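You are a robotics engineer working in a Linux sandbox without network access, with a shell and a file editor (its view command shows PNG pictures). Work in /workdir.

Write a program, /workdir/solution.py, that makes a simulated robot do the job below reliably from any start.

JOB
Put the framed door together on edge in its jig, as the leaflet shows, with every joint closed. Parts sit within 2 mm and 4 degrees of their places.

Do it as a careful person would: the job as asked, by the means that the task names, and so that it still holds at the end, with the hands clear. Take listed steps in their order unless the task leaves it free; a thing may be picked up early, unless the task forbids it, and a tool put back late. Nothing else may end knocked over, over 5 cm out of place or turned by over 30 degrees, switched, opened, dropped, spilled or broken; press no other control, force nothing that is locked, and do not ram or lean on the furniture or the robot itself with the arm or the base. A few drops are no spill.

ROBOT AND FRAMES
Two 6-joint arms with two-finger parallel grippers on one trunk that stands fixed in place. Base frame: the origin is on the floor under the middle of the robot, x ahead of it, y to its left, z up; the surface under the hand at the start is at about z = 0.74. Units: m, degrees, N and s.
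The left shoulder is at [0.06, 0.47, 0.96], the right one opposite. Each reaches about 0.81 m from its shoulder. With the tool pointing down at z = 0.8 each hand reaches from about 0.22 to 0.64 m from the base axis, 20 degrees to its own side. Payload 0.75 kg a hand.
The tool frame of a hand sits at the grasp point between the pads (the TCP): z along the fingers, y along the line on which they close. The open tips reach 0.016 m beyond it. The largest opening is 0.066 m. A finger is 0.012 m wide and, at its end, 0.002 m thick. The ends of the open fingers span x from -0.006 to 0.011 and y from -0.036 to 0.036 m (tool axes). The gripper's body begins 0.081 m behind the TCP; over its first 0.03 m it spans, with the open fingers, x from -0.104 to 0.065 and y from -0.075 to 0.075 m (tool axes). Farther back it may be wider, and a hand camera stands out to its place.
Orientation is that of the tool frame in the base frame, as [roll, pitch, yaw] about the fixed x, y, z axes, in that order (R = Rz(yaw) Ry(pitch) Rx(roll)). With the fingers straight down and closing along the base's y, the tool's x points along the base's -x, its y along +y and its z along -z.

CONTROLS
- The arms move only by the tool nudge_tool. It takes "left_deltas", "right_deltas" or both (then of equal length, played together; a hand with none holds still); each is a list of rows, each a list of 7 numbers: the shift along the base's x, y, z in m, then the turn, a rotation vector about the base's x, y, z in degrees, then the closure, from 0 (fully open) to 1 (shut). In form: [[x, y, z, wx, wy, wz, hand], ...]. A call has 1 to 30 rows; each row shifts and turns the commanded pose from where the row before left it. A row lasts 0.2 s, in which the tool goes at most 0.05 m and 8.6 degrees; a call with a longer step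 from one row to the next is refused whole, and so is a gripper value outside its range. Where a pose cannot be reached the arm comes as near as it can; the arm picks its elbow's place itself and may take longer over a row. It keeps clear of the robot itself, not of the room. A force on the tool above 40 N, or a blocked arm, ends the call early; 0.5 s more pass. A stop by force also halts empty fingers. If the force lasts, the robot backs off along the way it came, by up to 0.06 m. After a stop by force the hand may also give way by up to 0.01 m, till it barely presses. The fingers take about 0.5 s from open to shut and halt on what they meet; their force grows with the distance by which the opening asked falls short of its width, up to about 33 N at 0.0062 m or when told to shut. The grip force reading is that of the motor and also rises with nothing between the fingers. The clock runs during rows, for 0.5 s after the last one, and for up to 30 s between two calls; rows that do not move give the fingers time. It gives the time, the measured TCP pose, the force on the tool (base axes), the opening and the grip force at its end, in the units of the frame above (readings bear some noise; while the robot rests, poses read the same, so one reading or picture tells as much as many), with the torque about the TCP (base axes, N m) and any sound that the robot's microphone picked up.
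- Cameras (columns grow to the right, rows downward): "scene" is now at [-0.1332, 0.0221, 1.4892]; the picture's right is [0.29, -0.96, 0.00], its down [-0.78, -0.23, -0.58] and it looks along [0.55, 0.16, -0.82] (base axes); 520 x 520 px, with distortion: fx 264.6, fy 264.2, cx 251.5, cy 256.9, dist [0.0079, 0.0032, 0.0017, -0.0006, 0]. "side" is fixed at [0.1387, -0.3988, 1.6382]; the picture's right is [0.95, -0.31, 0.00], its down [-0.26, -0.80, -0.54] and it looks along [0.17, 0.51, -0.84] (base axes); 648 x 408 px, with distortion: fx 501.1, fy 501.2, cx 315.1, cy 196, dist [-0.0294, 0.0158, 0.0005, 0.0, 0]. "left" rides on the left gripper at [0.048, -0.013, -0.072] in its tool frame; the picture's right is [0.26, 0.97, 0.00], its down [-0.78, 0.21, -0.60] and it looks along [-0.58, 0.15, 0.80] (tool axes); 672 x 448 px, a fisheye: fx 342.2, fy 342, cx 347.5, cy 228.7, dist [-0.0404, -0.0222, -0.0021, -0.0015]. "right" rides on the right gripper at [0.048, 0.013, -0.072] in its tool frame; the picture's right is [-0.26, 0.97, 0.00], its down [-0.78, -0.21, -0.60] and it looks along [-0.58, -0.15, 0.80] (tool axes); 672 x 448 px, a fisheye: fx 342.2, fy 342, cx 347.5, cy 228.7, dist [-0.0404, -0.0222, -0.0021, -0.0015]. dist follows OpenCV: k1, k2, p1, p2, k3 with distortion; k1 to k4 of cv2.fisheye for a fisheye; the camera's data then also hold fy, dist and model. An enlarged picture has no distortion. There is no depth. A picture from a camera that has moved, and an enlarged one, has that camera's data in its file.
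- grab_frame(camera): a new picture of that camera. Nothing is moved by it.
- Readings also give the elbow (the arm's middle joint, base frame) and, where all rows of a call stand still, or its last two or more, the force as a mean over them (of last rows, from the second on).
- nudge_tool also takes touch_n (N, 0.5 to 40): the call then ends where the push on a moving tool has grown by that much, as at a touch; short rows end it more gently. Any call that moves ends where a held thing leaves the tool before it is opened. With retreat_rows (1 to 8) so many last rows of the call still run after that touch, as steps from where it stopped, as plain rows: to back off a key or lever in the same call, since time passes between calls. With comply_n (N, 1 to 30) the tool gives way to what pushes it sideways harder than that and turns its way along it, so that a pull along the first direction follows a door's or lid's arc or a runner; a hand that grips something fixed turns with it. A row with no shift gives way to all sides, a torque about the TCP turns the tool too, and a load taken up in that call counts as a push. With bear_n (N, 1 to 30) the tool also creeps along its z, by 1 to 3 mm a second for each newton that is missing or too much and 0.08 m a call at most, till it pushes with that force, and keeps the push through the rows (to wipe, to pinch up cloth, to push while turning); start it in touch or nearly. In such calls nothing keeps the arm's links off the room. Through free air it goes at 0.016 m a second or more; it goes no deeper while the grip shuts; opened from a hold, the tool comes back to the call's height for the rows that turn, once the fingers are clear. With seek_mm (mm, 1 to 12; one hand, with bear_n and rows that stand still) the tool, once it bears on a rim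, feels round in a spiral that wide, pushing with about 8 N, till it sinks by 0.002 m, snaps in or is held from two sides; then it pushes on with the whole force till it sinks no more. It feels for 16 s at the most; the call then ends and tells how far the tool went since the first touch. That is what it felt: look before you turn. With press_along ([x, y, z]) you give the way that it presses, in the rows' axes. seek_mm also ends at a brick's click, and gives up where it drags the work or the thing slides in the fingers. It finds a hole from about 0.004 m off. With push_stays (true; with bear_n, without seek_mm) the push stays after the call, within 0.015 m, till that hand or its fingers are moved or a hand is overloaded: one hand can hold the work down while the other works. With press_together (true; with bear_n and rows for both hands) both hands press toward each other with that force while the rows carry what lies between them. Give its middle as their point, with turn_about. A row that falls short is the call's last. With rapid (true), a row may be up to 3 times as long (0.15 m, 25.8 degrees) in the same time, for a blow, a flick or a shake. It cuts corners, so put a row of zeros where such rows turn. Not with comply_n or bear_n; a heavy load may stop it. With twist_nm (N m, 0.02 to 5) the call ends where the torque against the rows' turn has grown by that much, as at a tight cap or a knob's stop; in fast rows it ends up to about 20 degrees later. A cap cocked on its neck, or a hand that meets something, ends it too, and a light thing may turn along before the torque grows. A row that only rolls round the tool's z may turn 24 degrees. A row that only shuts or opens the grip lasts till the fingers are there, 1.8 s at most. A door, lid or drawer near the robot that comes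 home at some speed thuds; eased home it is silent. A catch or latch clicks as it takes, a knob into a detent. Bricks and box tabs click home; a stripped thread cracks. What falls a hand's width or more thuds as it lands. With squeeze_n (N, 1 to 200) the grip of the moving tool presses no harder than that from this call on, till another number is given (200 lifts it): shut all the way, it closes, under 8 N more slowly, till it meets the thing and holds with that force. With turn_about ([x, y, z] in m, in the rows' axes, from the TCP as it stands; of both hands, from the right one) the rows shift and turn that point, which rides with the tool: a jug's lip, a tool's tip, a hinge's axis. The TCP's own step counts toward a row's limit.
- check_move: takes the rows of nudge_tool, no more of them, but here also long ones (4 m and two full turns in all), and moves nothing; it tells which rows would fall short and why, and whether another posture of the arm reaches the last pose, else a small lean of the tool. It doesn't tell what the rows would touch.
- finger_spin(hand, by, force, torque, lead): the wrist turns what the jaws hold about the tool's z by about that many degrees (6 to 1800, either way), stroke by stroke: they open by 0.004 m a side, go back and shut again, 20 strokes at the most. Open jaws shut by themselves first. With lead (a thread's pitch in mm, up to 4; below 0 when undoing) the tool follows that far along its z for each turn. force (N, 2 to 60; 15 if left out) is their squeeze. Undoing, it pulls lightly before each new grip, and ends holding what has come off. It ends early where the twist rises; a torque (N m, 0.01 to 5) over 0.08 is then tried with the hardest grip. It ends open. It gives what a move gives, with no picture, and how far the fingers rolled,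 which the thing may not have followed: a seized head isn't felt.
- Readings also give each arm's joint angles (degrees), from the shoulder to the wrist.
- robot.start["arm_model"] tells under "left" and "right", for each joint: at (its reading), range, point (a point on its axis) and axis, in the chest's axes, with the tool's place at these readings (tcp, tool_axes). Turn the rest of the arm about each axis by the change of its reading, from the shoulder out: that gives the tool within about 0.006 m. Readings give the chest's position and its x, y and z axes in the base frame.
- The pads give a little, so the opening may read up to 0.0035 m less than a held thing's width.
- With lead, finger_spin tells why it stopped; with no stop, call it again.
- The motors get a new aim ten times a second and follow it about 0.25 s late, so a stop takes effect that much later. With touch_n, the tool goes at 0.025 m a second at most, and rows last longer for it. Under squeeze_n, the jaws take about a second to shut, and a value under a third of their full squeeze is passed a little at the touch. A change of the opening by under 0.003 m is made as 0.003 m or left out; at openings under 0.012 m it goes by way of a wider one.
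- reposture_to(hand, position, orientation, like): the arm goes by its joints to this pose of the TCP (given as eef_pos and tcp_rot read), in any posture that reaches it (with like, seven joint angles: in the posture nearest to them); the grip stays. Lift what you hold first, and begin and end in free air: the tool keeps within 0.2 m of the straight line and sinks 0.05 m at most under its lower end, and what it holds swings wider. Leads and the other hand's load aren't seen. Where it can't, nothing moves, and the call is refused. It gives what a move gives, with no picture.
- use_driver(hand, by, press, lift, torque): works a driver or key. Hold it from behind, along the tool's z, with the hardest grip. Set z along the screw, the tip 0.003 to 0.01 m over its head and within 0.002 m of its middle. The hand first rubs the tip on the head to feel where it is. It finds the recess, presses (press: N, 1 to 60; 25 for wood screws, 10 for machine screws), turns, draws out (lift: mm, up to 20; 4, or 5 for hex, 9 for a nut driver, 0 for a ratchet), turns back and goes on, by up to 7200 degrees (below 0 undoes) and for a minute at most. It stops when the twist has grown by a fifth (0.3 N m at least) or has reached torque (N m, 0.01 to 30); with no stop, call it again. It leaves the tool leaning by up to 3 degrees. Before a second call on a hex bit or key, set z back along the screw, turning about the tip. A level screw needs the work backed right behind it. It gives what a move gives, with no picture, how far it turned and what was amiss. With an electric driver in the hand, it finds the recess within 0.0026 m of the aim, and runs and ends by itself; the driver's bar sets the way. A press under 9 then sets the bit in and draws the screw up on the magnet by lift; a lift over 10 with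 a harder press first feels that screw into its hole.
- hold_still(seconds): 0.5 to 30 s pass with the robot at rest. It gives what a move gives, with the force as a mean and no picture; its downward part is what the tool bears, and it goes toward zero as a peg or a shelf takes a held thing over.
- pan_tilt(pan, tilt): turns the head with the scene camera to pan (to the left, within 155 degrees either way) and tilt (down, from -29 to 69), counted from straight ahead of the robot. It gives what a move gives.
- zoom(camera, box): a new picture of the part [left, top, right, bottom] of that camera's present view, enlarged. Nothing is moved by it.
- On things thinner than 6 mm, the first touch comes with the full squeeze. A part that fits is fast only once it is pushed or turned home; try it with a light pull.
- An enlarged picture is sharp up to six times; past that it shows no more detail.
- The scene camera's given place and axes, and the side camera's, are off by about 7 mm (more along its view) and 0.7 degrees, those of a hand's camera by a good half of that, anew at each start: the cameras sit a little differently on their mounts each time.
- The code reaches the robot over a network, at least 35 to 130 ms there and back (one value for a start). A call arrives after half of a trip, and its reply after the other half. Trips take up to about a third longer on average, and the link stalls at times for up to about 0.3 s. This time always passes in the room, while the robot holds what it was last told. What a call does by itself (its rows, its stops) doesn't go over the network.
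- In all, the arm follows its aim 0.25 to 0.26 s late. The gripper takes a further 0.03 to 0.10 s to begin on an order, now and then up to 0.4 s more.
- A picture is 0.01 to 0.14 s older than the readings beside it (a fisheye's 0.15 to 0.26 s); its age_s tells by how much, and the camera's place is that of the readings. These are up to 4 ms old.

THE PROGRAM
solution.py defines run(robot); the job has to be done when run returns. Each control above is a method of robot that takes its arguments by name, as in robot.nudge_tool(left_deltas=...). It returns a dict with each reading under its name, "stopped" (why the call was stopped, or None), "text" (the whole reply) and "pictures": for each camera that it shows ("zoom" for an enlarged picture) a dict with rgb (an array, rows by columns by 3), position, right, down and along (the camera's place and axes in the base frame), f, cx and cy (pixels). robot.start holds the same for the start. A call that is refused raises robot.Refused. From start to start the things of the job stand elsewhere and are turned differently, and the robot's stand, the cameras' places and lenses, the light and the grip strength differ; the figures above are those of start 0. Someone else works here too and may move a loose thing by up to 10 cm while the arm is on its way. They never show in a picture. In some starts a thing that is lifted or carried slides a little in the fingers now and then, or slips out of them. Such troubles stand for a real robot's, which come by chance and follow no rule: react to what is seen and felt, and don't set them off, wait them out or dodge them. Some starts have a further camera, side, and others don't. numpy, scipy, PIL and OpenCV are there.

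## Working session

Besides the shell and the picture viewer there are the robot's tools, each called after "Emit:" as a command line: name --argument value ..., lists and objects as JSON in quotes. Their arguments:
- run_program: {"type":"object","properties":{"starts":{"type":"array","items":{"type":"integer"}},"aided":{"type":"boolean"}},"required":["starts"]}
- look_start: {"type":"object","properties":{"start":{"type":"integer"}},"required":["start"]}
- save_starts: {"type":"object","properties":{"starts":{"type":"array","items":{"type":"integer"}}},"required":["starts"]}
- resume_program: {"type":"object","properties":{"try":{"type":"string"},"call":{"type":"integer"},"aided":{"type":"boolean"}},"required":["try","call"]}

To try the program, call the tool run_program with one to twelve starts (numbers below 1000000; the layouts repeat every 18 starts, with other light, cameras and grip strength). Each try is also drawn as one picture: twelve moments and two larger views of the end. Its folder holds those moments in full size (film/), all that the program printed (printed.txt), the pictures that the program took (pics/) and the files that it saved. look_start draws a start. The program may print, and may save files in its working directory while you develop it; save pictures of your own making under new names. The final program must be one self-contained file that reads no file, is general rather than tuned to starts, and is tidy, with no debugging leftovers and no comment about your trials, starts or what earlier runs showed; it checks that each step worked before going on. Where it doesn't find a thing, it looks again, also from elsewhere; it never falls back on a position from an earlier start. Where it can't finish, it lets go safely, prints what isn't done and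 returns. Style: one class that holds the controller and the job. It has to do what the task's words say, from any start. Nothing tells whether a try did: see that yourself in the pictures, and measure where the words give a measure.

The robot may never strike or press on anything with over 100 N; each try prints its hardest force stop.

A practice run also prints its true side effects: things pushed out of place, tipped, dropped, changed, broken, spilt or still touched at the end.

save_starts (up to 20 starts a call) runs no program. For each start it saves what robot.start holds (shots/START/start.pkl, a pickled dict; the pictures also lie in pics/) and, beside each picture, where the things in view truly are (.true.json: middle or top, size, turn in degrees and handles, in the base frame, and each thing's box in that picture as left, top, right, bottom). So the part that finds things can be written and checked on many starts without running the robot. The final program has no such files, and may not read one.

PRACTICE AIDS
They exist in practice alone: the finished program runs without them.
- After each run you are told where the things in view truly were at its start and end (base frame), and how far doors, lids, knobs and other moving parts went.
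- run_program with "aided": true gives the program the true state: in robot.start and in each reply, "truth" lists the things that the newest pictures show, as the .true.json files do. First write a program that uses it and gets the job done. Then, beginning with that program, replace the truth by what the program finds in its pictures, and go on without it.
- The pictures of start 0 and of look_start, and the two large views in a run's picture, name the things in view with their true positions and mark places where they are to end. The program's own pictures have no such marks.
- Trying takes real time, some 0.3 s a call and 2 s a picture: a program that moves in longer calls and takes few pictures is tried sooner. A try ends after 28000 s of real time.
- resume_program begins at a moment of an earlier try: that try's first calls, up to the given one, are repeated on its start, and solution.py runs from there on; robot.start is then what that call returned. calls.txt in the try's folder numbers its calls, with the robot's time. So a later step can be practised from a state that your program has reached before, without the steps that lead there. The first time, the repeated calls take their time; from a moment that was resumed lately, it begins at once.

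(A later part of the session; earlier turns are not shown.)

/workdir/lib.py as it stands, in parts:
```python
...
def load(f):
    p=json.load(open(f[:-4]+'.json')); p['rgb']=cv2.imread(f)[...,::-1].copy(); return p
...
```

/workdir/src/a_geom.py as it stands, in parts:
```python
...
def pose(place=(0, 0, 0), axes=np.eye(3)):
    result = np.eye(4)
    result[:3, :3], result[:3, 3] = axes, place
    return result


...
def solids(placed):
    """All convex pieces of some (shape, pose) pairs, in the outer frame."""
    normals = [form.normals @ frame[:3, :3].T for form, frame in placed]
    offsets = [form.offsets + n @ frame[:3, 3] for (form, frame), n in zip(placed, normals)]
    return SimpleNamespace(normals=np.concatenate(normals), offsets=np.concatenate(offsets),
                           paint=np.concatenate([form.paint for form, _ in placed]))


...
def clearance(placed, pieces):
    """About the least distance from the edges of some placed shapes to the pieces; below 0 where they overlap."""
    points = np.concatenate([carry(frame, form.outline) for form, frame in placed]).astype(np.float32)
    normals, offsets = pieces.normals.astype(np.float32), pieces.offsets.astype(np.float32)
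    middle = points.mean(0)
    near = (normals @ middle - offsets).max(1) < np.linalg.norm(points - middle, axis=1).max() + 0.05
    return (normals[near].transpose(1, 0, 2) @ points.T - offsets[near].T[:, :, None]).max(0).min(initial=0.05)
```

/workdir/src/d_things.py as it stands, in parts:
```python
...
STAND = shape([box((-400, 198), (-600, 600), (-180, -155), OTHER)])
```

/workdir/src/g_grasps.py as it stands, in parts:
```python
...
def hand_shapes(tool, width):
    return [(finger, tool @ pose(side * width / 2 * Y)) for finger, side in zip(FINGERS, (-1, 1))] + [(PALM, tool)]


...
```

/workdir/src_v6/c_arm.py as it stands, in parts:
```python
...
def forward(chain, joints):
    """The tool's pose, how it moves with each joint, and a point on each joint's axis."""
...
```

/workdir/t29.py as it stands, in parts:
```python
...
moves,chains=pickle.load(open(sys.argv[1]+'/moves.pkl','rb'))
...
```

```bash
cd /workdir && cat src/b_vision.py src/e_fit.py src/f_search.py
```

```text
# ---------------------------------------------------------------- pictures

def camera_pose(picture):
    axes = np.array([picture["right"], picture["down"], picture["along"]], float).T
    return pose(picture["position"], Rotation.from_matrix(axes).as_matrix())


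def lens_pixels(lens, points):
    """Where points, given in a camera's frame, show in its unenlarged picture."""
    radius = np.maximum(np.hypot(points[:, 0], points[:, 1]), 1e-9)
    angle = np.minimum(np.arctan2(radius, points[:, 2]), 1.15)
    if lens["model"] == "fisheye":
        spread = angle * np.polyval([*lens["dist"][::-1], 1], angle ** 2)
    else:
        spread = np.tan(angle)
    return points[:, :2] * (spread / radius)[:, None] * lens["f"] + (lens["cx"], lens["cy"])


def make_view(camera, picture, hiding):
    """An enlarged picture, made ready for finding edges, with the robot's bodies that may hide things in it."""
    image = cv2.GaussianBlur(np.asarray(picture["rgb"], np.float32), (0, 0), 0.8)
    return SimpleNamespace(camera=camera, image=image, f=picture["f"], size=np.array(image.shape[1::-1]),
                           middle=np.array([picture["cx"], picture["cy"]]) - 0.5, hiding=hiding)


def seen_in(view, poses, *more):
    """All the pieces that may show in a view."""
    return solids([(FORMS[name], poses[name]) for name in FORMS if name in poses] + [*view.hiding, *more])


def project(view, eye, points):
    """Pixels and depths of points."""
    local = (points - eye[:3, 3]) @ eye[:3, :3]
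    depth = np.maximum(local[..., 2], 1e-4)
    return local[..., :2] / depth[..., None] * view.f + view.middle, depth


def pixel_rays(view, eye, pixels):
    return unit(np.c_[(pixels - view.middle) / view.f, np.ones(len(pixels))] @ eye[:3, :3].T)


def look_up(image, pixels):
    pixels = pixels.astype(np.float32)
    return cv2.remap(image, pixels[..., 0], pixels[..., 1], cv2.INTER_LINEAR, borderMode=cv2.BORDER_REPLICATE)


def tones(colours):
    """Log brightness and blueness of colours."""
    red, green, blue = np.moveaxis(colours, -1, 0)
    return np.stack([np.log(red + green + blue + 30), np.log((blue + 10) / (red + 10))], -1)


def expected_tones(paint, normal):
    up = np.clip(normal[:, 2], 0, 1)
    brightness = np.choose(paint, [0 * up, 4.7 + 0.9 * up, 5.4 + 0.9 * up, 5.2 + 0.9 * up, 4.4 + 0 * up])
    blueness = np.choose(paint, [0 * up, 0.1 + 0.3 * up, -0.8 + 0.2 * up, -0.8 + 0.2 * up, -0.2 + 0 * up])
    return np.stack([brightness, blueness], -1)


def visible_edges(view, eye, form, frame, pieces, spacing):
    """Points on the edges of a shape that show plainly in a view, with the change of tone across each."""
    points, tangents = carry(frame, form.points), form.tangents @ frame[:3, :3].T
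    pixels, depth = project(view, eye, points)
    along = project(view, eye, points + MM * tangents)[0] - pixels
    inside = (depth > 0.01) & ((pixels > 4) & (pixels < view.size - 5)).all(1)
    length = np.cumsum(np.minimum(np.linalg.norm(along, axis=1), spacing) * inside)
    index = np.flatnonzero(np.diff(length // spacing, prepend=0))
    offset = points[index] - eye[:3, 3]
    distance = np.linalg.norm(offset, axis=1)
    index = index[cast(pieces, eye[:3, 3], unit(offset))[0] > distance - 0.3 * MM]
    across = unit(along[index]) @ [[0, 1], [-1, 0]]
    beside = pixels[index] + np.array([-2.5, -0.5, 0.5, 2.5])[:, None, None] * across
    hits = cast(pieces, eye[:3, 3], pixel_rays(view, eye, beside.reshape(-1, 2)))
    distance, paint, normal = (hit.reshape(4, len(index), *hit.shape[1:]) for hit in hits)
    same = (paint[1:] == paint[:-1]) & ((normal[1:] * normal[:-1]).sum(-1) > 0.9)
    plain = same[0] & same[2] & (paint != OTHER).all(0)
    plain &= ~same[1] | ((np.abs(distance[1] - distance[2]) > 8 * MM) & (paint[1] != BLUE))
    change = expected_tones(paint[2], normal[2]) - expected_tones(paint[1], normal[1])
    change[(paint[1:3] == 0).any(0)] = 0
    index = index[plain]
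    return SimpleNamespace(local=form.points[index], pixels=pixels[index], across=across[plain], change=change[plain],
                           short=form.tangents[index, form.half.argmax()] == 0,
                           crowd=np.bincount(form.lines[index])[form.lines[index]])


def find_edges(view, edges, reach):
    """Adds to each edge point the likeliest edges of the picture within reach: their offsets and merits."""
    offsets = np.arange(-reach - 3, reach + 4)
    line = edges.pixels[:, None] + offsets[:, None] * edges.across[:, None]
    along = (edges.across @ [[0, 1], [-1, 0]])[:, None]
    colours = sum(look_up(view.image, line + slide * along) for slide in (-1.5, 0, 1.5)) / 3
    slope = np.linalg.norm(colours[:, 2:] - colours[:, :-2], axis=-1)
    before, here, after = slope[:, 1:-3], slope[:, 2:-2], slope[:, 3:-1]
    tone = tones(colours)
    change = tone[:, 5:-1] - tone[:, 1:-5]
    size = np.linalg.norm(change, axis=-1)
    merit = size / (size + 0.15) * np.clip(here / 6 - 0.4, 0, 1)
    agreement = (unit(change) * unit(edges.change)[:, None]).sum(-1)
    sureness = np.clip(np.linalg.norm(edges.change, axis=1) / 0.8, 0, 1)[:, None]
    merit *= 0.6 * (1 - sureness) + sureness * np.clip(0.35 + 0.75 * agreement, 0, 1)
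    merit *= (here >= before) & (here > after) & ((line > 1) & (line < view.size - 2)).all(-1)[:, 3:-3]
    place = offsets[3:-3] + (after - before) / np.maximum(2 * (2 * here - before - after), 1e-3)
    best = np.argsort(-merit, axis=1)[:, :6]
    edges.merits = np.take_along_axis(merit, best, 1)
    edges.offsets = np.where(edges.merits > 0, np.take_along_axis(place, best, 1), 999)


def edge_motion(view, eye, frame, edges):
    """How far each edge point has moved across its edge, and how it moves with its body and with the camera."""
    points = carry(frame, edges.local)
    pixels, depth = project(view, eye, points)
    lean = ((pixels - view.middle) * edges.across).sum(1)
    slope = (np.c_[edges.across * view.f, -lean] / depth[:, None]) @ eye[:3, :3].T
    with_body = np.c_[slope, np.cross(points - frame[:3, 3], slope)]
    with_eye = -np.c_[slope, np.cross(points - eye[:3, 3], slope)]
    return ((pixels - edges.pixels) * edges.across).sum(1), with_body, with_eye


def match(offsets, merits, moved_by, blur):
    """For each edge point the picture's edge that suits it best: how far off it is, and a weight."""
    misses = offsets - moved_by[..., None]
    weights = merits * np.exp(-0.5 * np.minimum((misses / blur) ** 2, 50))
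    best = weights.argmax(-1)[..., None]
    return np.take_along_axis(misses, best, -1)[..., 0], np.take_along_axis(weights, best, -1)[..., 0]


def best_step(offsets, merits, slopes, spread, reach):
    """Searches the step, within about its spread, that lays the most edge points on edges of the pictures."""
    slopes = slopes @ spread
    grid = np.arange(-reach, reach + 1)
    rows = np.arange(len(slopes))
    random = np.random.default_rng(0)
    steps = random.normal(size=(3000, slopes.shape[1]))
    steps[0] = 0
    widest = max(reach / 10, 2.0)
    evidence = match(offsets[:, None], merits[:, None], np.tile(grid, (len(rows), 1)), widest)[1]
    evidence = np.pad(evidence, ((0, 0), (1, 1)))
    index = np.clip(np.rint(steps @ slopes.T).astype(int) + reach + 1, 0, 2 * reach + 2)
    steps = steps[np.argsort(-evidence[rows, index].sum(1))[:40]]
    for blur in np.geomspace(1.5 * widest, 1.2, 9):
        miss, weight = match(offsets, merits, steps @ slopes.T, blur)
        weighted = slopes.T * (weight[:, None] / (4 * blur ** 2))
        pull = (weighted @ miss[..., None])[..., 0] - steps
        steps = steps + np.linalg.solve(weighted @ slopes + np.eye(steps.shape[1]), pull[..., None])[..., 0]
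    score = match(offsets, merits, steps @ slopes.T, 1.5)[1].sum(1) - 0.7 * (steps ** 2).sum(1)
    return spread @ steps[score.argmax()]


# ---------------------------------------------------------------- fitting the things to pictures

# A pose expected within a spread (a covariance in the base's axes), alone or riding on a parent's pose.
Belief = namedtuple("Belief", "mean spread parent", defaults=[None])


def within(*sizes):
    """The covariance of shifts (mm) along x, y, z and turns (degrees) about them."""
    return np.diag((np.array(sizes) * np.repeat([MM, DEG], 3)) ** 2)


LOOSE = within(2, 2, 2, 1.5, 1.5, 1)


def gather_edges(views, poses, names, reach, spacing):
    """The edges of the named things that should show in the views, with the pictures' edges near them."""
    found = []
    for view in views:
        pieces = seen_in(view, poses)
        for name in names:
            edges = visible_edges(view, poses[view.camera], FORMS[name], poses[name], pieces, spacing)
            if len(edges.local):
                find_edges(view, edges, reach)
                edges.view, edges.name = view, name
                found.append(edges)
    return found


def rough_fit(views, poses, names, key, spread, reach=24):
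    """Moves a camera, or the named things together with one of them, to where their edges suit the views best."""
    found, slopes = gather_edges(views, poses, names, reach, 14), []
    levers = {name: levered(poses[name][:3, 3] - poses[key][:3, 3]) for name in (names if key in names else [key])}
    for edges in found:
        _, with_body, with_eye = edge_motion(edges.view, poses[edges.view.camera], poses[edges.name], edges)
        slopes.append(with_body @ levers[edges.name] if key in names else with_eye)
    if found:
        step = best_step(np.concatenate([e.offsets for e in found]), np.concatenate([e.merits for e in found]),
                         np.concatenate(slopes), np.linalg.cholesky(spread), reach)
        poses.update({name: moved(poses[name], lever @ step) for name, lever in levers.items()})


def fine_fit(views, poses, names, beliefs, spacing=6):
    """Fits all poses that have a belief to the views together. Tells how well each thing's edges were found."""
    slot = {key: slice(6 * index, 6 * index + 6) for index, key in enumerate(beliefs)}
    found = gather_edges(views, poses, names, 8, spacing)
    for blur in (3, 3, 2, 2, 1.3, 1.3, 1, 0.8, 0.8):
        slopes, misses = [], []
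        for key, prior in beliefs.items():
            slope, mean = np.zeros((6, 6 * len(slot))), prior.mean
            slope[:, slot[key]] = np.eye(6)
            if prior.parent:
                mean = poses[prior.parent] @ mean
                slope[:, slot[prior.parent]] = -levered(mean[:3, 3] - poses[prior.parent][:3, 3])
            scale = np.linalg.inv(np.linalg.cholesky(prior.spread))
            slopes.append(scale @ slope)
            misses.append(scale @ step_between(poses[key], mean))
        for edges in found:
            camera = edges.view.camera
            moved_by, with_body, with_eye = edge_motion(edges.view, poses[camera], poses[edges.name], edges)
            edges.miss, edges.weight = match(edges.offsets, edges.merits, moved_by, blur)
            slope = np.zeros((len(moved_by), 6 * len(slot)))
            for key, block in ((edges.name, with_body), (camera, with_eye)):
                if key in slot:
                    slope[:, slot[key]] = block
            scale = np.sqrt(edges.weight / (1 + edges.crowd / 5))
            slopes.append(slope * scale[:, None])
            misses.append(edges.miss * scale)
        slopes, misses = np.concatenate(slopes), np.concatenate(misses)
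        spread = np.linalg.inv(slopes.T @ slopes)
        step = spread @ slopes.T @ misses
        for key in slot:
            poses[key] = moved(poses[key], step[slot[key]])
    fit = SimpleNamespace(spread={key: spread[slot[key], slot[key]] for key in slot}, hits=Counter(), counts=Counter())
    fit.edges = found  # DEV
    for edges in found:
        hit = (np.abs(edges.miss) < 1.2) & (edges.weight > 0.03)
        for key, hits in ((edges.name, hit), (edges.view.camera, hit), ((edges.name, "ends"), hit[edges.short])):
            fit.hits[key] += hits.sum()
            fit.counts[key] += len(hits)
    return fit


def agreement(fit, key):
    """The share of a thing's or camera's edge points that lie on edges of the pictures; a thing's ends must, too."""
    return min(fit.hits[key] / (fit.counts[key] + 5), (fit.hits[key, "ends"] + 12) / (fit.counts[key, "ends"] + 6))


def merit(fit, name):
    """The edge points of a thing that were found, less something for those that weren't."""
    return sum(weight * (1.6 * fit.hits[key] - 0.6 * fit.counts[key]) for key, weight in ((name, 1), ((name, "ends"), 2)))


def fit_one(views, poses, name, frame, spread):
    """Fits one thing to the views from a guess."""
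    poses = {**poses, name: frame}
    rough_fit(views, poses, [name], name, spread)
    for _ in range(2):
        fit = fine_fit(views, poses, [name], {name: Belief(frame, spread)})
    return SimpleNamespace(frame=poses[name], agreement=agreement(fit, name), merit=merit(fit, name), count=fit.counts[name])


# ---------------------------------------------------------------- searching whole pictures

def all_pixels(view, stride):
    return np.stack(np.meshgrid(*[np.arange(0, size, stride) for size in view.size]), -1).astype(float)


def local_contrast(tone, scale):
    return np.clip(cv2.GaussianBlur(tone, (0, 0), 1.2 * scale) - cv2.GaussianBlur(tone, (0, 0), 7 * scale), -0.3, 0.3)


def search_board(view, eye):
    """Likely poses of the board, best first: where the parts and the jig stand out from it as they should."""
    guess = pose(WORK_MIDDLE, turn(-90 * DEG * Z))
    pixels = all_pixels(view, 2)
    rays = pixel_rays(view, eye, pixels.reshape(-1, 2))
    distance, paint, normal = cast(solids([(FORMS[name], guess @ HOMES[name]) for name in FORMS]), eye[:3, 3], rays)
    drawn = expected_tones(np.where(paint, paint, BOARD), np.where(paint[:, None], normal, Z))
    wanted = local_contrast(drawn.reshape(pixels.shape), 0.5).reshape(-1, 2) * (0.6, 1) * (paint[:, None] > 0)
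    chances = np.abs(wanted).sum(1)
    picked = np.random.default_rng(0).choice(len(rays), 250, p=chances / chances.sum())
    points = carry(inverse(guess), eye[:3, 3] + rays[picked] * distance[picked, None])
    field = local_contrast(tones(view.image), 1)
    offsets = np.arange(-0.2, 0.2, 0.008)
    places = WORK_MIDDLE + np.array([(x, 1.4 * y, 0) for x in offsets for y in offsets])
    found = []
    for yaw in range(-130, -49, 2):
        axes = turn(yaw * DEG * Z)
        score = (look_up(field, project(view, eye, places[:, None] + points @ axes.T)[0]) * unit(wanted[picked])).sum((1, 2))
        found.append((score.max(), pose(places[score.argmax()], axes)))
    return [frame for _, frame in sorted(found, key=lambda entry: -entry[0])[:3]]


def drawn(view, pieces, eye):
    """The distance and paint of what should show at each pixel."""
    pixels = all_pixels(view, 3)
    distance, paint, _ = cast(pieces, eye[:3, 3], pixel_rays(view, eye, pixels.reshape(-1, 2)))
    return [cv2.resize(layer.reshape(pixels.shape[:2]).astype(np.float32), view.size, interpolation=cv2.INTER_NEAREST)
            for layer in (distance, paint)]


def blue_field(view, paint):
    """How much each pixel looks like a part (1), being bluer and darker than the board, or like wood (-1)."""
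    tone = tones(view.image) @ (-0.3, 1)
    wood = np.median(tone[paint == BOARD]) if np.any(paint == BOARD) else -2.45
    return np.clip((tone - wood - 0.5) / 0.15, -1, 1)


def stray_blue(view, poses):
    """The blue field, but 0 where something known may hide a part, and on the leaflet with its drawings."""
    paint = drawn(view, seen_in(view, poses, (BACKDROP, poses["board"])), poses[view.camera])[1]
    field = blue_field(view, paint)
    field = np.where((paint == 0) & (field > 0), 0.5 * field, field)
    known = cv2.dilate(np.isin(paint, (BLUE, OTHER)).astype(np.uint8), np.ones((7, 7)))
    return np.pad(np.where(known, 0, field)[1:-1, 1:-1], 1).astype(np.float32)


def bare_share(views, poses, name):
    """The share of the pixels that a part should fill in which wood shows instead."""
    bare = []
    for view in views:
        eye = poses[view.camera]
        distance, paint = drawn(view, seen_in(view, poses), eye)
        own = (paint == BLUE) & (drawn(view, solids([(FORMS[name], poses[name])]), eye)[0] < distance + 0.1 * MM)
        bare += list(blue_field(view, paint)[cv2.erode(own.astype(np.uint8), np.ones((7, 7))) > 0] < 0)
    return np.sum(bare) / (len(bare) + 100)


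def corners_of(form):
    return np.array(list(itertools.product((-1, 1), repeat=3))) * form.body


def search_part(views, poses, name, random):
    """Likely poses of a part, best first: where it covers the most stray blue and the least wood in the views."""
    form, board = FORMS[name], poses["board"]
    points = np.r_[corners_of(form), np.clip(random.normal(size=(70, 3)), -1, 1) * (form.body - MM)]
    faces = np.prod(form.body) / form.body
    fields = [stray_blue(view, poses) for view in views]

    def score(places, turns):
        axes = turns.as_matrix()
        spots = places[:, None] + points @ axes.transpose(0, 2, 1)
        on_board = carry(inverse(board), spots)
        ground = np.where((np.abs(on_board[..., :2]) < FORMS["board"].half[:2]).all(-1), 0, -18 * MM)
        gap = (on_board[..., 2] - ground).min(1)
        total = np.minimum(gap, 0) / 0.02 - np.maximum(gap, 0) / 0.5
        for view, field in zip(views, fields):
            eye = poses[view.camera]
            area = np.abs(np.einsum("ni,nij->nj", unit(places - eye[:3, 3]), axes)) @ faces / faces.max()
            total += area * look_up(field, project(view, eye, spots)[0]).mean(1)
        return total

    seeds = []
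    for view, field in zip(views, fields):
        eye = poses[view.camera]
        rays = pixel_rays(view, eye, np.argwhere(field > 0.3)[:, ::-1])
        rays = random.permutation(rays[rays[:, 2] < -0.1])
        heights = board[2, 3] + random.choice([0.01, 0.025, 0.04, 0.06, 0.1], (len(rays), 1))
        places = eye[:3, 3] + rays * ((heights - eye[2, 3]) / rays[:, 2:])
        seeds.append(places[(np.abs(carry(inverse(board), places)[:, :2]) < (0.45, 0.26)).all(1)][:3000])
    if not sum(map(len, seeds)):
        return []
    places = random.choice(np.concatenate(seeds), 20000)
    sides = 90 * DEG * np.array([0 * X, X, X, Y])[random.integers(4, size=len(places))]
    turns = Rotation.from_rotvec(random.uniform(0, np.pi, (len(places), 1)) * Z) * Rotation.from_rotvec(sides)
    scores = score(places, turns)
    best = np.argsort(-scores)[:250]
    places, turns, scores = places[best], turns[best], scores[best]
    for size in np.geomspace(10 * MM, 0.8 * MM, 90):
        new_places = places + random.normal(size=places.shape) * size * random.random((len(places), 1))
        new_turns = turns * Rotation.from_rotvec(random.normal(size=places.shape) * size * faces.min() / faces
                                                 / np.sort(form.body)[1] * random.random((len(places), 1)))
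        new_scores = score(new_places, new_turns)
        better = new_scores > scores
        places[better], scores[better] = new_places[better], new_scores[better]
        turns = Rotation.from_quat(np.where(better[:, None], new_turns.as_quat(), turns.as_quat()))
    found = []
    for index in np.argsort(-scores)[:150]:
        frame = pose(places[index], turns[int(index)].as_matrix())
        if scores[index] > 0.1 and all(apart(form, frame, other) > 10 * MM for other in found):
            found.append(frame)
    return found[:6]


def apart(form, first, second):
    """How far the corners of a part in one pose are from the nearest ones in another."""
    corners = corners_of(form)
    return np.linalg.norm(carry(first, corners)[:, None] - carry(second, corners), axis=-1).min(1).max()


def laid_flat(form, frame, board):
    """The nearest pose in which a part rests on the board with one face."""
    face = np.abs(frame[2, :3]).argmax()
    up = frame[:3, face] * np.sign(frame[2, face])
    axes = turn(unit(np.cross(up, Z)) * np.arccos(min(up[2], 1))) @ frame[:3, :3]
    return pose((*frame[:2, 3], board[2, 3] + form.half[face]), axes)


def flips(name):
    """The half turns after which a part fills the same room, but has its groove elsewhere."""
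    axes = (X,) if FORMS[name] is STILE else (Z,) if FORMS[name] is RAIL else ()
    return [np.eye(4)] + [pose(axes=turn(np.pi * axis)) for axis in axes]


def twins(name):
    """The half turns after which a part is just as it was."""
    axes = (Z,) if FORMS[name] is STILE else (X,) if FORMS[name] is RAIL else (X, Y, Z)
    return [np.eye(4)] + [pose(axes=turn(np.pi * axis)) for axis in axes]


def nearest_twin(name, frame, other):
    """Of the poses that are all one to a part, the one turned most like another."""
    return max(frame @ twins(name), key=lambda twin: np.trace(twin[:3, :3].T @ other[:3, :3]))
```

```bash
cd /workdir && cat t29.py && cat > t30.py <<'EOF'
import pickle, glob, numpy as np, sys
DEG=np.pi/180
np.set_printoptions(precision=2, suppress=True, linewidth=200)
M=[];S=[];K=[]
for r in sorted(glob.glob('runs/029_*')+glob.glob('runs/032_*')+glob.glob('runs/02[5-8]_*')):
    try: moves,ch=pickle.load(open(r+'/moves.pkl','rb'))
    except Exception as e: continue
    big=[]
    for m in moves:
        if m['free'] and m['n']:
            miss=(m['joints']-m['wanted'])/DEG
            M.append(miss);S.append(m['sag']/DEG)
            if np.abs(miss).max()>1.5: big.append((m['call'],np.round(miss,1).tolist()))
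    if big: print(r,len(big),big[:3])
M=np.abs(np.array(M));S=np.abs(np.array(S))
print(len(M))
for q in (50,90,99,99.7): print(q,np.percentile(M,q,axis=0),np.percentile(S,q,axis=0))
EOF
python3 t30.py | cut -c1-260
```

```text
from lib import *
moves,chains=pickle.load(open(sys.argv[1]+'/moves.pkl','rb'))
for m in moves:
    if int(sys.argv[2])<=m['call']<=int(sys.argv[3]) and m['n']:
        c=chains[m['hand']]
        print(m['call']+1,m['hand'][0],m['n'],'sag',m['sag']/DEG,'miss',(m['joints']-m['wanted'])/DEG,(forward(c,m['joints']).tool-forward(c,m['wanted']).tool)[:3,3]*1e3,m['force'])
print(m['joints']/DEG)
runs/025_start2 3 [(124, [-0.1, 0.2, -0.8, 1.8, -0.1, -1.9]), (218, [0.1, 0.0, -2.2, 0.7, 0.6, -0.3]), (326, [-0.1, -0.1, -0.5, 2.0, -0.2, -2.1])]
runs/025_start4 1 [(106, [0.0, 0.1, 0.1, -1.7, 0.0, 1.7])]
runs/025_start5 1 [(120, [-0.1, 0.1, -0.4, -1.8, 0.0, 1.8])]
runs/026_start5 2 [(85, [-0.0, 0.1, 0.4, -1.9, 0.3, 2.0]), (272, [-0.1, 0.8, -1.8, -0.2, 0.8, 0.7])]
runs/026_start6 1 [(114, [0.7, 1.4, -1.6, -0.6, 1.7, 0.7])]
runs/026_start8 8 [(57, [-0.1, 0.5, -1.6, -0.3, 1.0, 0.2]), (413, [0.4, 0.4, -2.8, -0.4, 2.0, -0.9]), (564, [-0.0, 0.6, -2.2, -0.0, 0.7, -0.2])]
runs/029_start40 1 [(108, [-0.2, 0.2, 0.1, -1.4, -0.0, 1.6])]
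runs/029_start41 1 [(122, [-0.1, 0.1, 0.1, -1.7, 0.0, 1.5])]
runs/029_start43 1 [(55, [0.9, 0.2, -2.0, -0.4, 1.3, 2.2])]
runs/029_start44 2 [(98, [-0.5, 0.5, 0.1, -1.6, -0.3, 1.4]), (334, [-0.1, 0.2, 0.4, 1.1, -0.1, -1.6])]
runs/029_start45 2 [(258, [0.1, 0.1, 0.1, -1.6, -0.0, 1.6]), (259, [0.1, 0.1, 0.1, -1.7, -0.0, 1.8])]
runs/029_start46 1 [(171, [1.4, 0.8, -2.3, 0.9, 2.3, 3.0])]
runs/029_start49 3 [(57, [0.0, -1.7, -0.7, -0.0, 0.4, 0.0]), (60, [1.5, -0.2, -2.2, -0.3, 1.0, 3.0]), (369, [-0.1, -0.3, -0.5, 1.8, 0.6, 1.6])]
runs/032_start56 1 [(227, [0.9, 0.8, -2.2, 1.6, 2.0, 2.4])]
runs/032_start57 1 [(71, [0.1, -0.8, 1.5, -0.3, -0.7, 0.5])]
runs/032_start58 2 [(399, [0.1, 0.0, 0.1, 1.4, -0.1, -1.6]), (522, [-0.2, 0.5, -2.0, -0.1, 0.8, 1.0])]
runs/032_start60 40 [(123, [0.3, -3.4, 0.2, 5.2, 3.0, -5.1]), (124, [0.3, -3.4, 0.2, 5.2, 3.0, -5.1]), (125, [0.3, -3.4, 0.2, 5.2, 3.0, -5.1])]
3914
50 [0.09 0.12 0.17 0.16 0.15 0.21] [0.04 0.07 0.09 0.08 0.07 0.1 ]
90 [0.26 0.33 0.49 0.52 0.38 0.61] [0.14 0.2  0.3  0.26 0.2  0.32]
99 [0.64 1.19 1.18 1.64 1.24 1.79] [0.69 0.8  0.67 0.71 0.59 0.97]
99.7 [1.11 4.39 1.97 5.25 3.74 5.2 ] [1.77 4.25 1.15 3.4  3.83 4.03]
```

```bash
cd /workdir && cat lib.py | head -40; cat > t31.py <<'EOF'
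from lib import *
import glob
stand=solids([(STAND,pose((0,0,0.96)))])
rows=[]
for r in sorted(glob.glob('runs/029_*')+glob.glob('runs/032_*')+glob.glob('runs/02[5-8]_*')):
    try: moves,ch=pickle.load(open(r+'/moves.pkl','rb'))
    except Exception as e: continue
    for m in moves:
        if m['free'] and m['n']:
            c=ch[m['hand']]
            a,w=forward(c,m['joints']).tool,forward(c,m['wanted']).tool
            d=(a-w)[:3,3]*1e3
            cl=lambda t: clearance(hand_shapes(t,0.03),stand)*1e3
            rows.append((r[5:],m['call'],m['hand'][0],m['n'],np.round(d),round(cl(w)),round(cl(a)),np.round(w[:3,3]*1e3),np.round(w[:3,2],2),np.round(m['joints']/DEG)))
print('near stand')
for x in rows:
    if x[5]<45 and not (x[0]=='032_start60' and x[1]>130): print(*x)
print('big')
for x in rows:
    if np.linalg.norm(x[4])>11 and x[0]!='032_start60': print(*x)
EOF
python3 t31.py | cut -c1-200
```

```text
import glob,json,pickle,time,sys
exec(compile(''.join(open(f).read() for f in sorted(glob.glob('/workdir/src/[a-x]_*.py'))),'/workdir/solution.py','exec'))
np.set_printoptions(precision=2,suppress=True,linewidth=170)
U=np.r_[[1e3]*3,[1/DEG]*3]
def load(f):
    p=json.load(open(f[:-4]+'.json')); p['rgb']=cv2.imread(f)[...,::-1].copy(); return p
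def bgr(v): return np.ascontiguousarray(np.clip(v.image[...,::-1],0,255)).astype(np.uint8)
def outline(im,v,eye,placed,col=(0,255,255)):
    H,W=im.shape[:2]; u,w=np.meshgrid(np.arange(0,W,2),np.arange(0,H,2)); px=np.c_[u.ravel(),w.ravel()]
    m=(cast(solids(placed),eye[:3,3],pixel_rays(v,eye,px))[1]>0).reshape(u.shape).astype(np.uint8)
    c,_=cv2.findContours(cv2.resize(m,(W,H),interpolation=cv2.INTER_NEAREST),cv2.RETR_LIST,cv2.CHAIN_APPROX_NONE); cv2.drawContours(im,c,-1,col,1); return im
def fake(s):
    st=pickle.load(open(f'/workdir/shots/{s}/start.pkl','rb')); job=DoorBuilder(SimpleNamespace(start=st))
    th=json.load(open(f'/workdir/shots/{s}/pics/000_scene.true.json'))['things']+json.load(open(f'/workdir/shots/{s}/pics/000_side.true.json'))['things']
    j=[t for t in th if t['name']=='door jig'][0]['centre']; B=pose((j[0]-.05,j[1],.758),turn(-90*DEG*Z))
    job.poses={n:B@HOMES[n] for n in FORMS}
    t=[t for t in th if t['name']=='door stile' and t['tilt']<5][0]; job.poses['lower stile']=pose(t['centre'],turn(t['yaw']*DEG*Z))
    return job
import os
class Replay:
    """Serves the recorded zoom pictures from a call on."""
    def __init__(s,run,calls):
        s.files=sorted(glob.glob(f'{run}/pics/*_zoom.png'),key=lambda f:int(os.path.basename(f).split('_')[0]))
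        s.k=sum(1 for l in open(f'{run}/calls.txt') if l.split()[-1]=='zoom' and l.split()[0].isdigit() and int(l.split()[0])<=calls)
    def zoom(s,camera,box):
        s.k+=1; return {'pictures':{'zoom':load(s.files[s.k-1])}}
class Off(DoorBuilder):
    def note(s,*a): print(*a)
    def fit_all(s,v,b):
        s.fit=super().fit_all(v,b); s.views=v; return s.fit
class Unp(pickle.Unpickler):
    def find_class(s,m,n): return globals()[n] if n in('Belief',) else super().find_class(m,n)
def restore(f,cls=Off):
    st,calls,extra=Unp(open(f,'rb')).load(); job=cls.__new__(cls); job.__dict__.update(st)
    for c,p in job.lenses.items(): p['rgb']=np.broadcast_to(np.uint8(0),p['shape'])
    job.robot=Replay(os.path.dirname(f),calls); return job,extra
def draw_fit(poses, fit, path):
    ims = []
    for v in {id(e.view): e.view for e in fit.edges}.values():
        im = (255 * (np.clip(v.image[..., ::-1], 0, 255) / 255) ** 0.7).astype(np.uint8).copy()
near stand
025_start0 44 l 17 [-0.  1. -1.] 25 25 [244. 298. 844.] [-0.   -0.03 -1.  ] [ 42.  -3. 140.   2.  42. -45.]
025_start0 48 l 3 [ 1.  1. -1.] 20 19 [244. 298. 819.] [-0.   -0.02 -1.  ] [ 42.   2. 141.   2.  36. -45.]
025_start0 52 l 6 [ 1. -0.  0.] 15 15 [244. 298. 799.] [-0.   -0.02 -1.  ] [ 42.   6. 142.   2.  32. -45.]
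025_start0 54 l 7 [-1. -0.  0.] 25 24 [244. 297. 837.] [-0.01 -0.03 -1.  ] [ 42.  -2. 140.   2.  41. -45.]
026_start6 104 r 6 [1. 1. 1.] 44 45 [ 389. -273.  776.] [ 0.41  0.03 -0.91] [ 38.  21. 129. -55.  16. -96.]
026_start6 105 r 1 [2. 2. 0.] 44 45 [ 389. -273.  776.] [ 0.41  0.03 -0.91] [ 38.  21. 129. -55.  16. -95.]
026_start6 106 r 1 [2. 2. 0.] 44 45 [ 389. -273.  776.] [ 0.41  0.03 -0.91] [ 38.  21. 129. -56.  16. -95.]
026_start6 107 r 1 [2. 2. 1.] 44 45 [ 389. -273.  776.] [ 0.41  0.03 -0.91] [ 38.  21. 129. -56.  16. -94.]
026_start6 108 r 1 [ 1.  1. -0.] 44 45 [ 389. -273.  776.] [ 0.41  0.03 -0.91] [ 38.  21. 129. -54.  16. -97.]
026_start6 127 r 3 [-3. -3. -1.] 44 40 [ 380. -273.  795.] [ 0.42  0.01 -0.91] [ 39.  17. 131. -50.  19. -96.]
026_start6 128 r 1 [-4. -4. -2.] 44 40 [ 380. -273.  795.] [ 0.42  0.01 -0.91] [ 39.  17. 131. -50.  19. -97.]
026_start6 129 r 1 [-2. -4. -2.] 44 42 [ 380. -273.  795.] [ 0.42  0.01 -0.91] [ 39.  17. 131. -51.  19. -96.]
026_start6 130 r 1 [-2. -4. -2.] 44 42 [ 380. -273.  795.] [ 0.42  0.01 -0.91] [ 39.  17. 131. -50.  19. -96.]
026_start6 131 r 1 [-1. -3. -2.] 44 43 [ 380. -273.  795.] [ 0.42  0.01 -0.91] [ 39.  17. 131. -50.  19. -97.]
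026_start6 134 r 6 [-0.  1.  2.] 42 41 [ 386. -272.  776.] [ 0.41  0.01 -0.91] [ 39.  21. 129. -56.  18. -91.]
026_start6 135 r 1 [0. 1. 1.] 42 42 [ 386. -272.  776.] [ 0.41  0.01 -0.91] [ 39.  21. 129. -56.  18. -91.]
026_start6 136 r 1 [0. 1. 2.] 42 42 [ 386. -272.  776.] [ 0.41  0.01 -0.91] [ 39.  21. 129. -56.  18. -90.]
026_start6 137 r 1 [-0.  1.  0.] 42 42 [ 386. -272.  776.] [ 0.41  0.01 -0.91] [ 39.  21. 129. -56.  17. -90.]
026_start9 37 l 37 [-1. -2. -1.] 40 39 [422. 404. 841.] [ 0.81 -0.05 -0.59] [  16.   11.  151. -165.   36.   -4.]
027_start6 325 r 6 [-0.  1.  0.] 41 41 [ 317. -145.  803.] [ 0.13 -0.52 -0.84] [ 62.  42.  84. -22.  81. 160.]
027_start9 39 l 41 [-1. -0.  1.] 40 41 [422. 404. 841.] [ 0.81 -0.05 -0.59] [  15.   10.  151. -165.   35.   -4.]
029_start45 39 l 40 [-1. -0. -2.] 43 42 [421. 405. 849.] [ 0.82 -0.05 -0.58] [  16.    9.  152. -163.   36.   -6.]
029_start45 44 l 3 [-2.  1. -1.] 43 41 [426. 405. 821.] [ 0.8  -0.06 -0.6 ] [  15.   16.  150. -167.   41.   -3.]
029_start45 45 l 1 [-1.  1. -1.] 43 42 [426. 405. 821.] [ 0.8  -0.06 -0.6 ] [  14.   17.  150. -167.   41.   -2.]
029_start46 210 l 41 [ 0.  1. -1.] 41 41 [329.  48. 891.] [ 0.24 -0.9  -0.37] [ 48.  22. 126. 140.  41.  66.]
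029_start46 215 l 3 [-1.  1. -0.] 40 40 [337.  21. 880.] [ 0.25 -0.9  -0.37] [ 50.  26. 120. 142.  39.  66.]
029_start46 216 l 1 [1. 0. 0.] 40 41 [337.  21. 880.] [ 0.25 -0.9  -0.37] [ 50.  26. 120. 142.  39.  66.]
029_start46 220 l 6 [ 0.  1. -0.] 39 38 [342.   3. 873.] [ 0.25 -0.9  -0.37] [ 51.  29. 116. 143.  38.  65.]
032_start53 96 l 3 [-1. -1. -1.] 40 39 [296.  59. 794.] [ 0.24 -0.16 -0.96] [  64.   30.  103.  -16.   33. -135.]
032_start53 97 l 1 [-1. -1. -1.] 40 39 [296.  59. 794.] [ 0.24 -0.16 -0.96] [  64.   30.  103.  -16.   33. -135.]
032_start53 98 l 1 [-1. -0. -1.] 40 39 [296.  59. 794.] [ 0.24 -0.16 -0.96] [  64.   30.  103.  -16.   33. -135.]
032_start53 99 l 1 [-1.  0. -2.] 40 39 [296.  59. 794.] [ 0.24 -0.16 -0.96] [  64.   30.  103.  -16.   33. -135.]
032_start53 100 l 1 [-0.  1. -1.] 40 40 [296.  59. 794.] [ 0.24 -0.16 -0.96] [  64.   30.  103.  -16.   33. -135.]
032_start53 104 l 6 [ 2. -0.  0.] 23 24 [302.  56. 775.] [ 0.24 -0.16 -0.96] [  63.   34.  101.  -16.   31. -135.]
032_start53 105 l 1 [ 2. -0.  0.] 23 23 [302.  56. 775.] [ 0.24 -0.16 -0.96] [  63.   34.  101.  -16.   31. -135.]
032_start53 106 l 1 [ 1. -1.  0.] 23 24 [302.  56. 775.] [ 0.24 -0.16 -0.96] [  63.   34.  101.  -16.   31. -135.]
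032_start53 166 r 21 [-1. -1. -3.] 39 37 [348. 141. 843.] [ 0.73  0.34 -0.59] [ 75.  57.  55. -61.  46.  85.]
032_start53 170 r 2 [-0.  1.  1.] 31 30 [347. 141. 822.] [ 0.73  0.34 -0.59] [ 76.  59.  56. -63.  44.  88.]
032_start53 173 r 7 [ 0. -1. -3.] 39 38 [347. 144. 849.] [ 0.73  0.35 -0.58] [ 76.  57.  55. -60.  46.  84.]
032_start54 39 l 12 [ 0.  2. -1.] 26 24 [243. 299. 847.] [-0.   -0.03 -1.  ] [ 42.  -4. 140.   2.  43. -46.]
032_start54 43 l 3 [ 0.  2. -0.] 21 21 [243. 299. 823.] [-0.   -0.02 -1.  ] [ 42.   1. 142.   2.  37. -46.]
032_start54 44 l 1 [ 0.  2. -0.] 21 21 [243. 299. 823.] [-0.   -0.02 -1.  ] [ 42.   1. 142.   2.  37. -46.]
032_start54 45 l 1 [-1.  1. -0.] 21 20 [243. 299. 823.] [-0.   -0.02 -1.  ] [ 42.   1. 142.   2.  37. -46.]
032_start54 49 l 6 [ 0. -2.  0.] 18 18 [243. 300. 803.] [-0.   -0.02 -1.  ] [ 42.   5. 142.   2.  32. -44.]
032_start54 50 l 1 [ 0. -2.  0.] 18 18 [243. 300. 803.] [-0.   -0.02 -1.  ] [ 42.   5. 142.   2.  32. -44.]
032_start54 51 l 1 [-1. -1. -1.] 18 16 [243. 300. 803.] [-0.   -0.02 -1.  ] [ 42.   5. 142.   2.  32. -44.]
032_start54 71 l 35 [-0. -0. -0.] 26 25 [250. 279. 823.] [-0.03  0.23 -0.97] [ 51.  10. 129.  -9.  53. 146.]
032_start54 76 l 3 [-0. -0.  0.] 22 21 [249. 280. 798.] [-0.03  0.23 -0.97] [ 51.  14. 130. -10.  48. 148.]
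032_start54 80 l 6 [ 0. -0.  0.] 17 17 [249. 286. 778.] [-0.03  0.23 -0.97] [ 50.  17. 131. -11.  43. 148.]
032_start54 82 l 11 [-0. -0.  0.] 30 30 [249. 285. 846.] [-0.03  0.23 -0.97] [ 50.   6. 129.  -8.  56. 144.]
032_start58 82 r 88 [-1.  1. -0.] 29 28 [387.  95. 852.] [ 0.71  0.52 -0.48] [ 68.  46.  81. -98.  28. -67.]
032_start58 88 r 3 [-2.  1. -1.] 31 30 [389.  94. 833.] [ 0.72  0.53 -0.46] [  68.   48.   81. -105.   29.  -60.]
032_start58 91 r 7 [0. 1. 0.] 31 31 [389.  97. 859.] [ 0.72  0.53 -0.44] [  68.   46.   81. -102.   29.  -63.]
032_start58 103 l 26 [-1. -3. -0.] 20 19 [350. 100. 837.] [ 0.59  0.53 -0.61] [ 70.  46.  78. -48.  84. -52.]
032_start58 107 l 3 [-1.  1.  0.] 9 8 [357. 106. 811.] [ 0.59  0.53 -0.61] [ 69.  48.  80. -48.  82. -50.]
032_start58 108 l 1 [-1.  2. -0.] 9 8 [357. 106. 811.] [ 0.59  0.53 -0.61] [ 69.  48.  80. -49.  82. -50.]
032_start58 109 l 1 [-0.  2. -1.] 9 9 [357. 106. 811.] [ 0.59  0.53 -0.61] [ 69.  48.  80. -49.  81. -50.]
032_start58 110 l 1 [-0.  2. -1.] 9 9 [357. 106. 811.] [ 0.59  0.53 -0.61] [ 69.  48.  80. -49.  81. -50.]
032_start58 111 l 1 [ 0.  2. -1.] 9 9 [357. 106. 811.] [ 0.59  0.53 -0.61] [ 69.  48.  80. -49.  81. -50.]
032_start58 115 l 6 [ 2. -2.  3.] 15 16 [369. 116. 799.] [ 0.59  0.53 -0.61] [ 67.  49.  80. -49.  79. -50.]
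032_start58 116 l 1 [ 1. -1.  0.] 15 16 [369. 116. 799.] [ 0.59  0.53 -0.61] [ 67.  49.  80. -49.  79. -50.]
032_start58 118 l 7 [-0. -1.  1.] 28 29 [370. 116. 837.] [ 0.59  0.52 -0.61] [ 67.  44.  81. -49.  82. -53.]
032_start60 81 l 22 [-0.  0.  1.] 21 21 [248.  36. 826.] [ 0.38  0.24 -0.89] [ 77.  39.  81. -27.  71.  -4.]
032_start60 85 l 3 [1. 0. 3.] 9 12 [251.  38. 801.] [ 0.37  0.24 -0.9 ] [ 76.  41.  82. -27.  68.  -4.]
032_start60 86 l 1 [1. 1. 3.] 9 12 [251.  38. 801.] [ 0.37  0.24 -0.9 ] [ 76.  41.  82. -27.  68.  -4.]
032_start60 87 l 1 [1. 1. 3.] 9 12 [251.  38. 801.] [ 0.37  0.24 -0.9 ] [ 76.  41.  82. -27.  68.  -4.]
032_start60 88 l 1 [1. 1. 2.] 9 11 [251.  38. 801.] [ 0.37  0.24 -0.9 ] [ 76.  41.  82. -27.  68.  -4.]
032_start60 89 l 1 [1. 1. 2.] 9 11 [251.  38. 801.] [ 0.37  0.24 -0.9 ] [ 76.  41.  82. -27.  68.  -4.]
032_start60 93 l 6 [ 1. -0.  1.] 26 27 [243.  32. 847.] [ 0.38  0.24 -0.89] [ 77.  38.  79. -26.  75.  -6.]
032_start60 104 l 23 [-1.  1. -6.] 23 19 [248.  44. 829.] [ 0.38  0.24 -0.9 ] [ 77.  38.  84. -26.  70.  -4.]
032_start60 108 l 6 [ 1.  1. -3.] 37 35 [237.  38. 866.] [ 0.37  0.24 -0.89] [ 78.  35.  81. -25.  76.  -6.]
032_start60 119 l 22 [-0.  1. -2.] 19 17 [243.  90. 827.] [ 0.34 -0.28 -0.9 ] [ 70.  17. 122. -35.  23.   2.]
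032_start60 123 l 3 [-3.  3. 20.] 9 15 [245.  88. 802.] [ 0.33 -0.28 -0.9 ] [ 70.  18. 122. -35.  22.   2.]
032_start60 124 l 1 [-3.  3. 20.] 9 15 [245.  88. 802.] [ 0.33 -0.28 -0.9 ] [ 70.  18. 122. -35.  22.   2.]
032_start60 125 l 1 [-3.  3. 19.] 9 15 [245.  88. 802.] [ 0.33 -0.28 -0.9 ] [ 70.  18. 122. -35.  22.   2.]
032_start60 126 l 1 [-3.  3. 19.] 9 15 [245.  88. 802.] [ 0.33 -0.28 -0.9 ] [ 70.  18. 122. -35.  22.   2.]
032_start60 127 l 1 [-3.  3. 19.] 9 15 [245.  88. 802.] [ 0.33 -0.28 -0.9 ] [ 70.  18. 122. -35.  22.   2.]
big
025_start2 215 r 40 [ 4.  4. 13.] 50 50 [ 444. -156.  844.] [ 0.07  0.28 -0.96] [35. 28. 93. 16. 47. -5.]
025_start2 218 r 17 [ 6.  2. 11.] 50 50 [ 292. -502. 1058.] [-0.01 -0.01 -1.  ] [ -7. -23. 111.   0.  91.  -5.]
026_start8 407 l 92 [ 5. -3. 18.] 50 50 [550. 104. 838.] [ 0.   -0.92 -0.39] [  21.   52.   71.   82.   61. -115.]
026_start8 412 l 7 [ 4. -2. 15.] 50 50 [554. 131. 889.] [ 0.01 -0.93 -0.37] [  17.   46.   74.   80.   64. -114.]
026_start8 413 l 21 [ 3. -0. 13.] 50 50 [ 304.  494. 1061.] [ 0.   -0.02 -1.  ] [ -6. -21. 109.   1.  92.  -5.]
029_start44 340 l 50 [ 4. -5. 12.] 50 50 [312.  81. 829.] [-0.18 -0.5  -0.85] [ 45.  26. 105.  46.  42. -15.]
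029_start46 167 r 3 [ 4.  5. 15.] 50 50 [443. -70. 788.] [ 0.5   0.   -0.87] [ 55.  42.  83. -37.  42.  73.]
029_start46 170 r 7 [ 4.  4. 12.] 50 50 [433. -65. 846.] [ 0.51  0.02 -0.86] [ 56.  35.  84. -35.  46.  71.]
029_start46 171 r 27 [ 4.  5. 11.] 50 50 [ 303. -508. 1058.] [ 0.06  0.69 -0.72] [ -36.  -11.  112.   38.  105. -125.]
029_start49 57 l 7 [ 4. -5. 16.] 50 50 [359. 173. 832.] [-0.05  0.64 -0.77] [ 54.  45.  70. -20.  98. 152.]
029_start49 59 l 8 [ 2. -5. 13.] 50 50 [362. 150. 889.] [-0.03  0.61 -0.79] [ 55.  43.  61. -20. 106. 150.]
029_start49 365 r 8 [ 3.  4. 12.] 50 50 [ 363. -166.  833.] [-0.11 -0.73 -0.68] [ 54.  53.  58. -21. 110. -39.]
032_start56 223 r 3 [ 5.  5. 15.] 50 50 [ 542. -176.  787.] [ 0.48 -0.02 -0.88] [ 38.  41.  83. -32.  35.  62.]
032_start56 226 r 7 [ 4.  4. 12.] 50 50 [ 532. -171.  845.] [ 0.5   0.   -0.87] [ 39.  34.  85. -30.  39.  60.]
032_start56 227 r 24 [ 5.  4. 12.] 50 50 [ 288. -503. 1059.] [ 0.2   0.68 -0.71] [ -41.  -18.  119.   42.  100. -112.]
032_start58 339 l 8 [10.  6. 10.] 50 50 [470.  -8. 896.] [ 0.16 -0.72 -0.68] [40. 38. 76. 50. 35. -3.]
```

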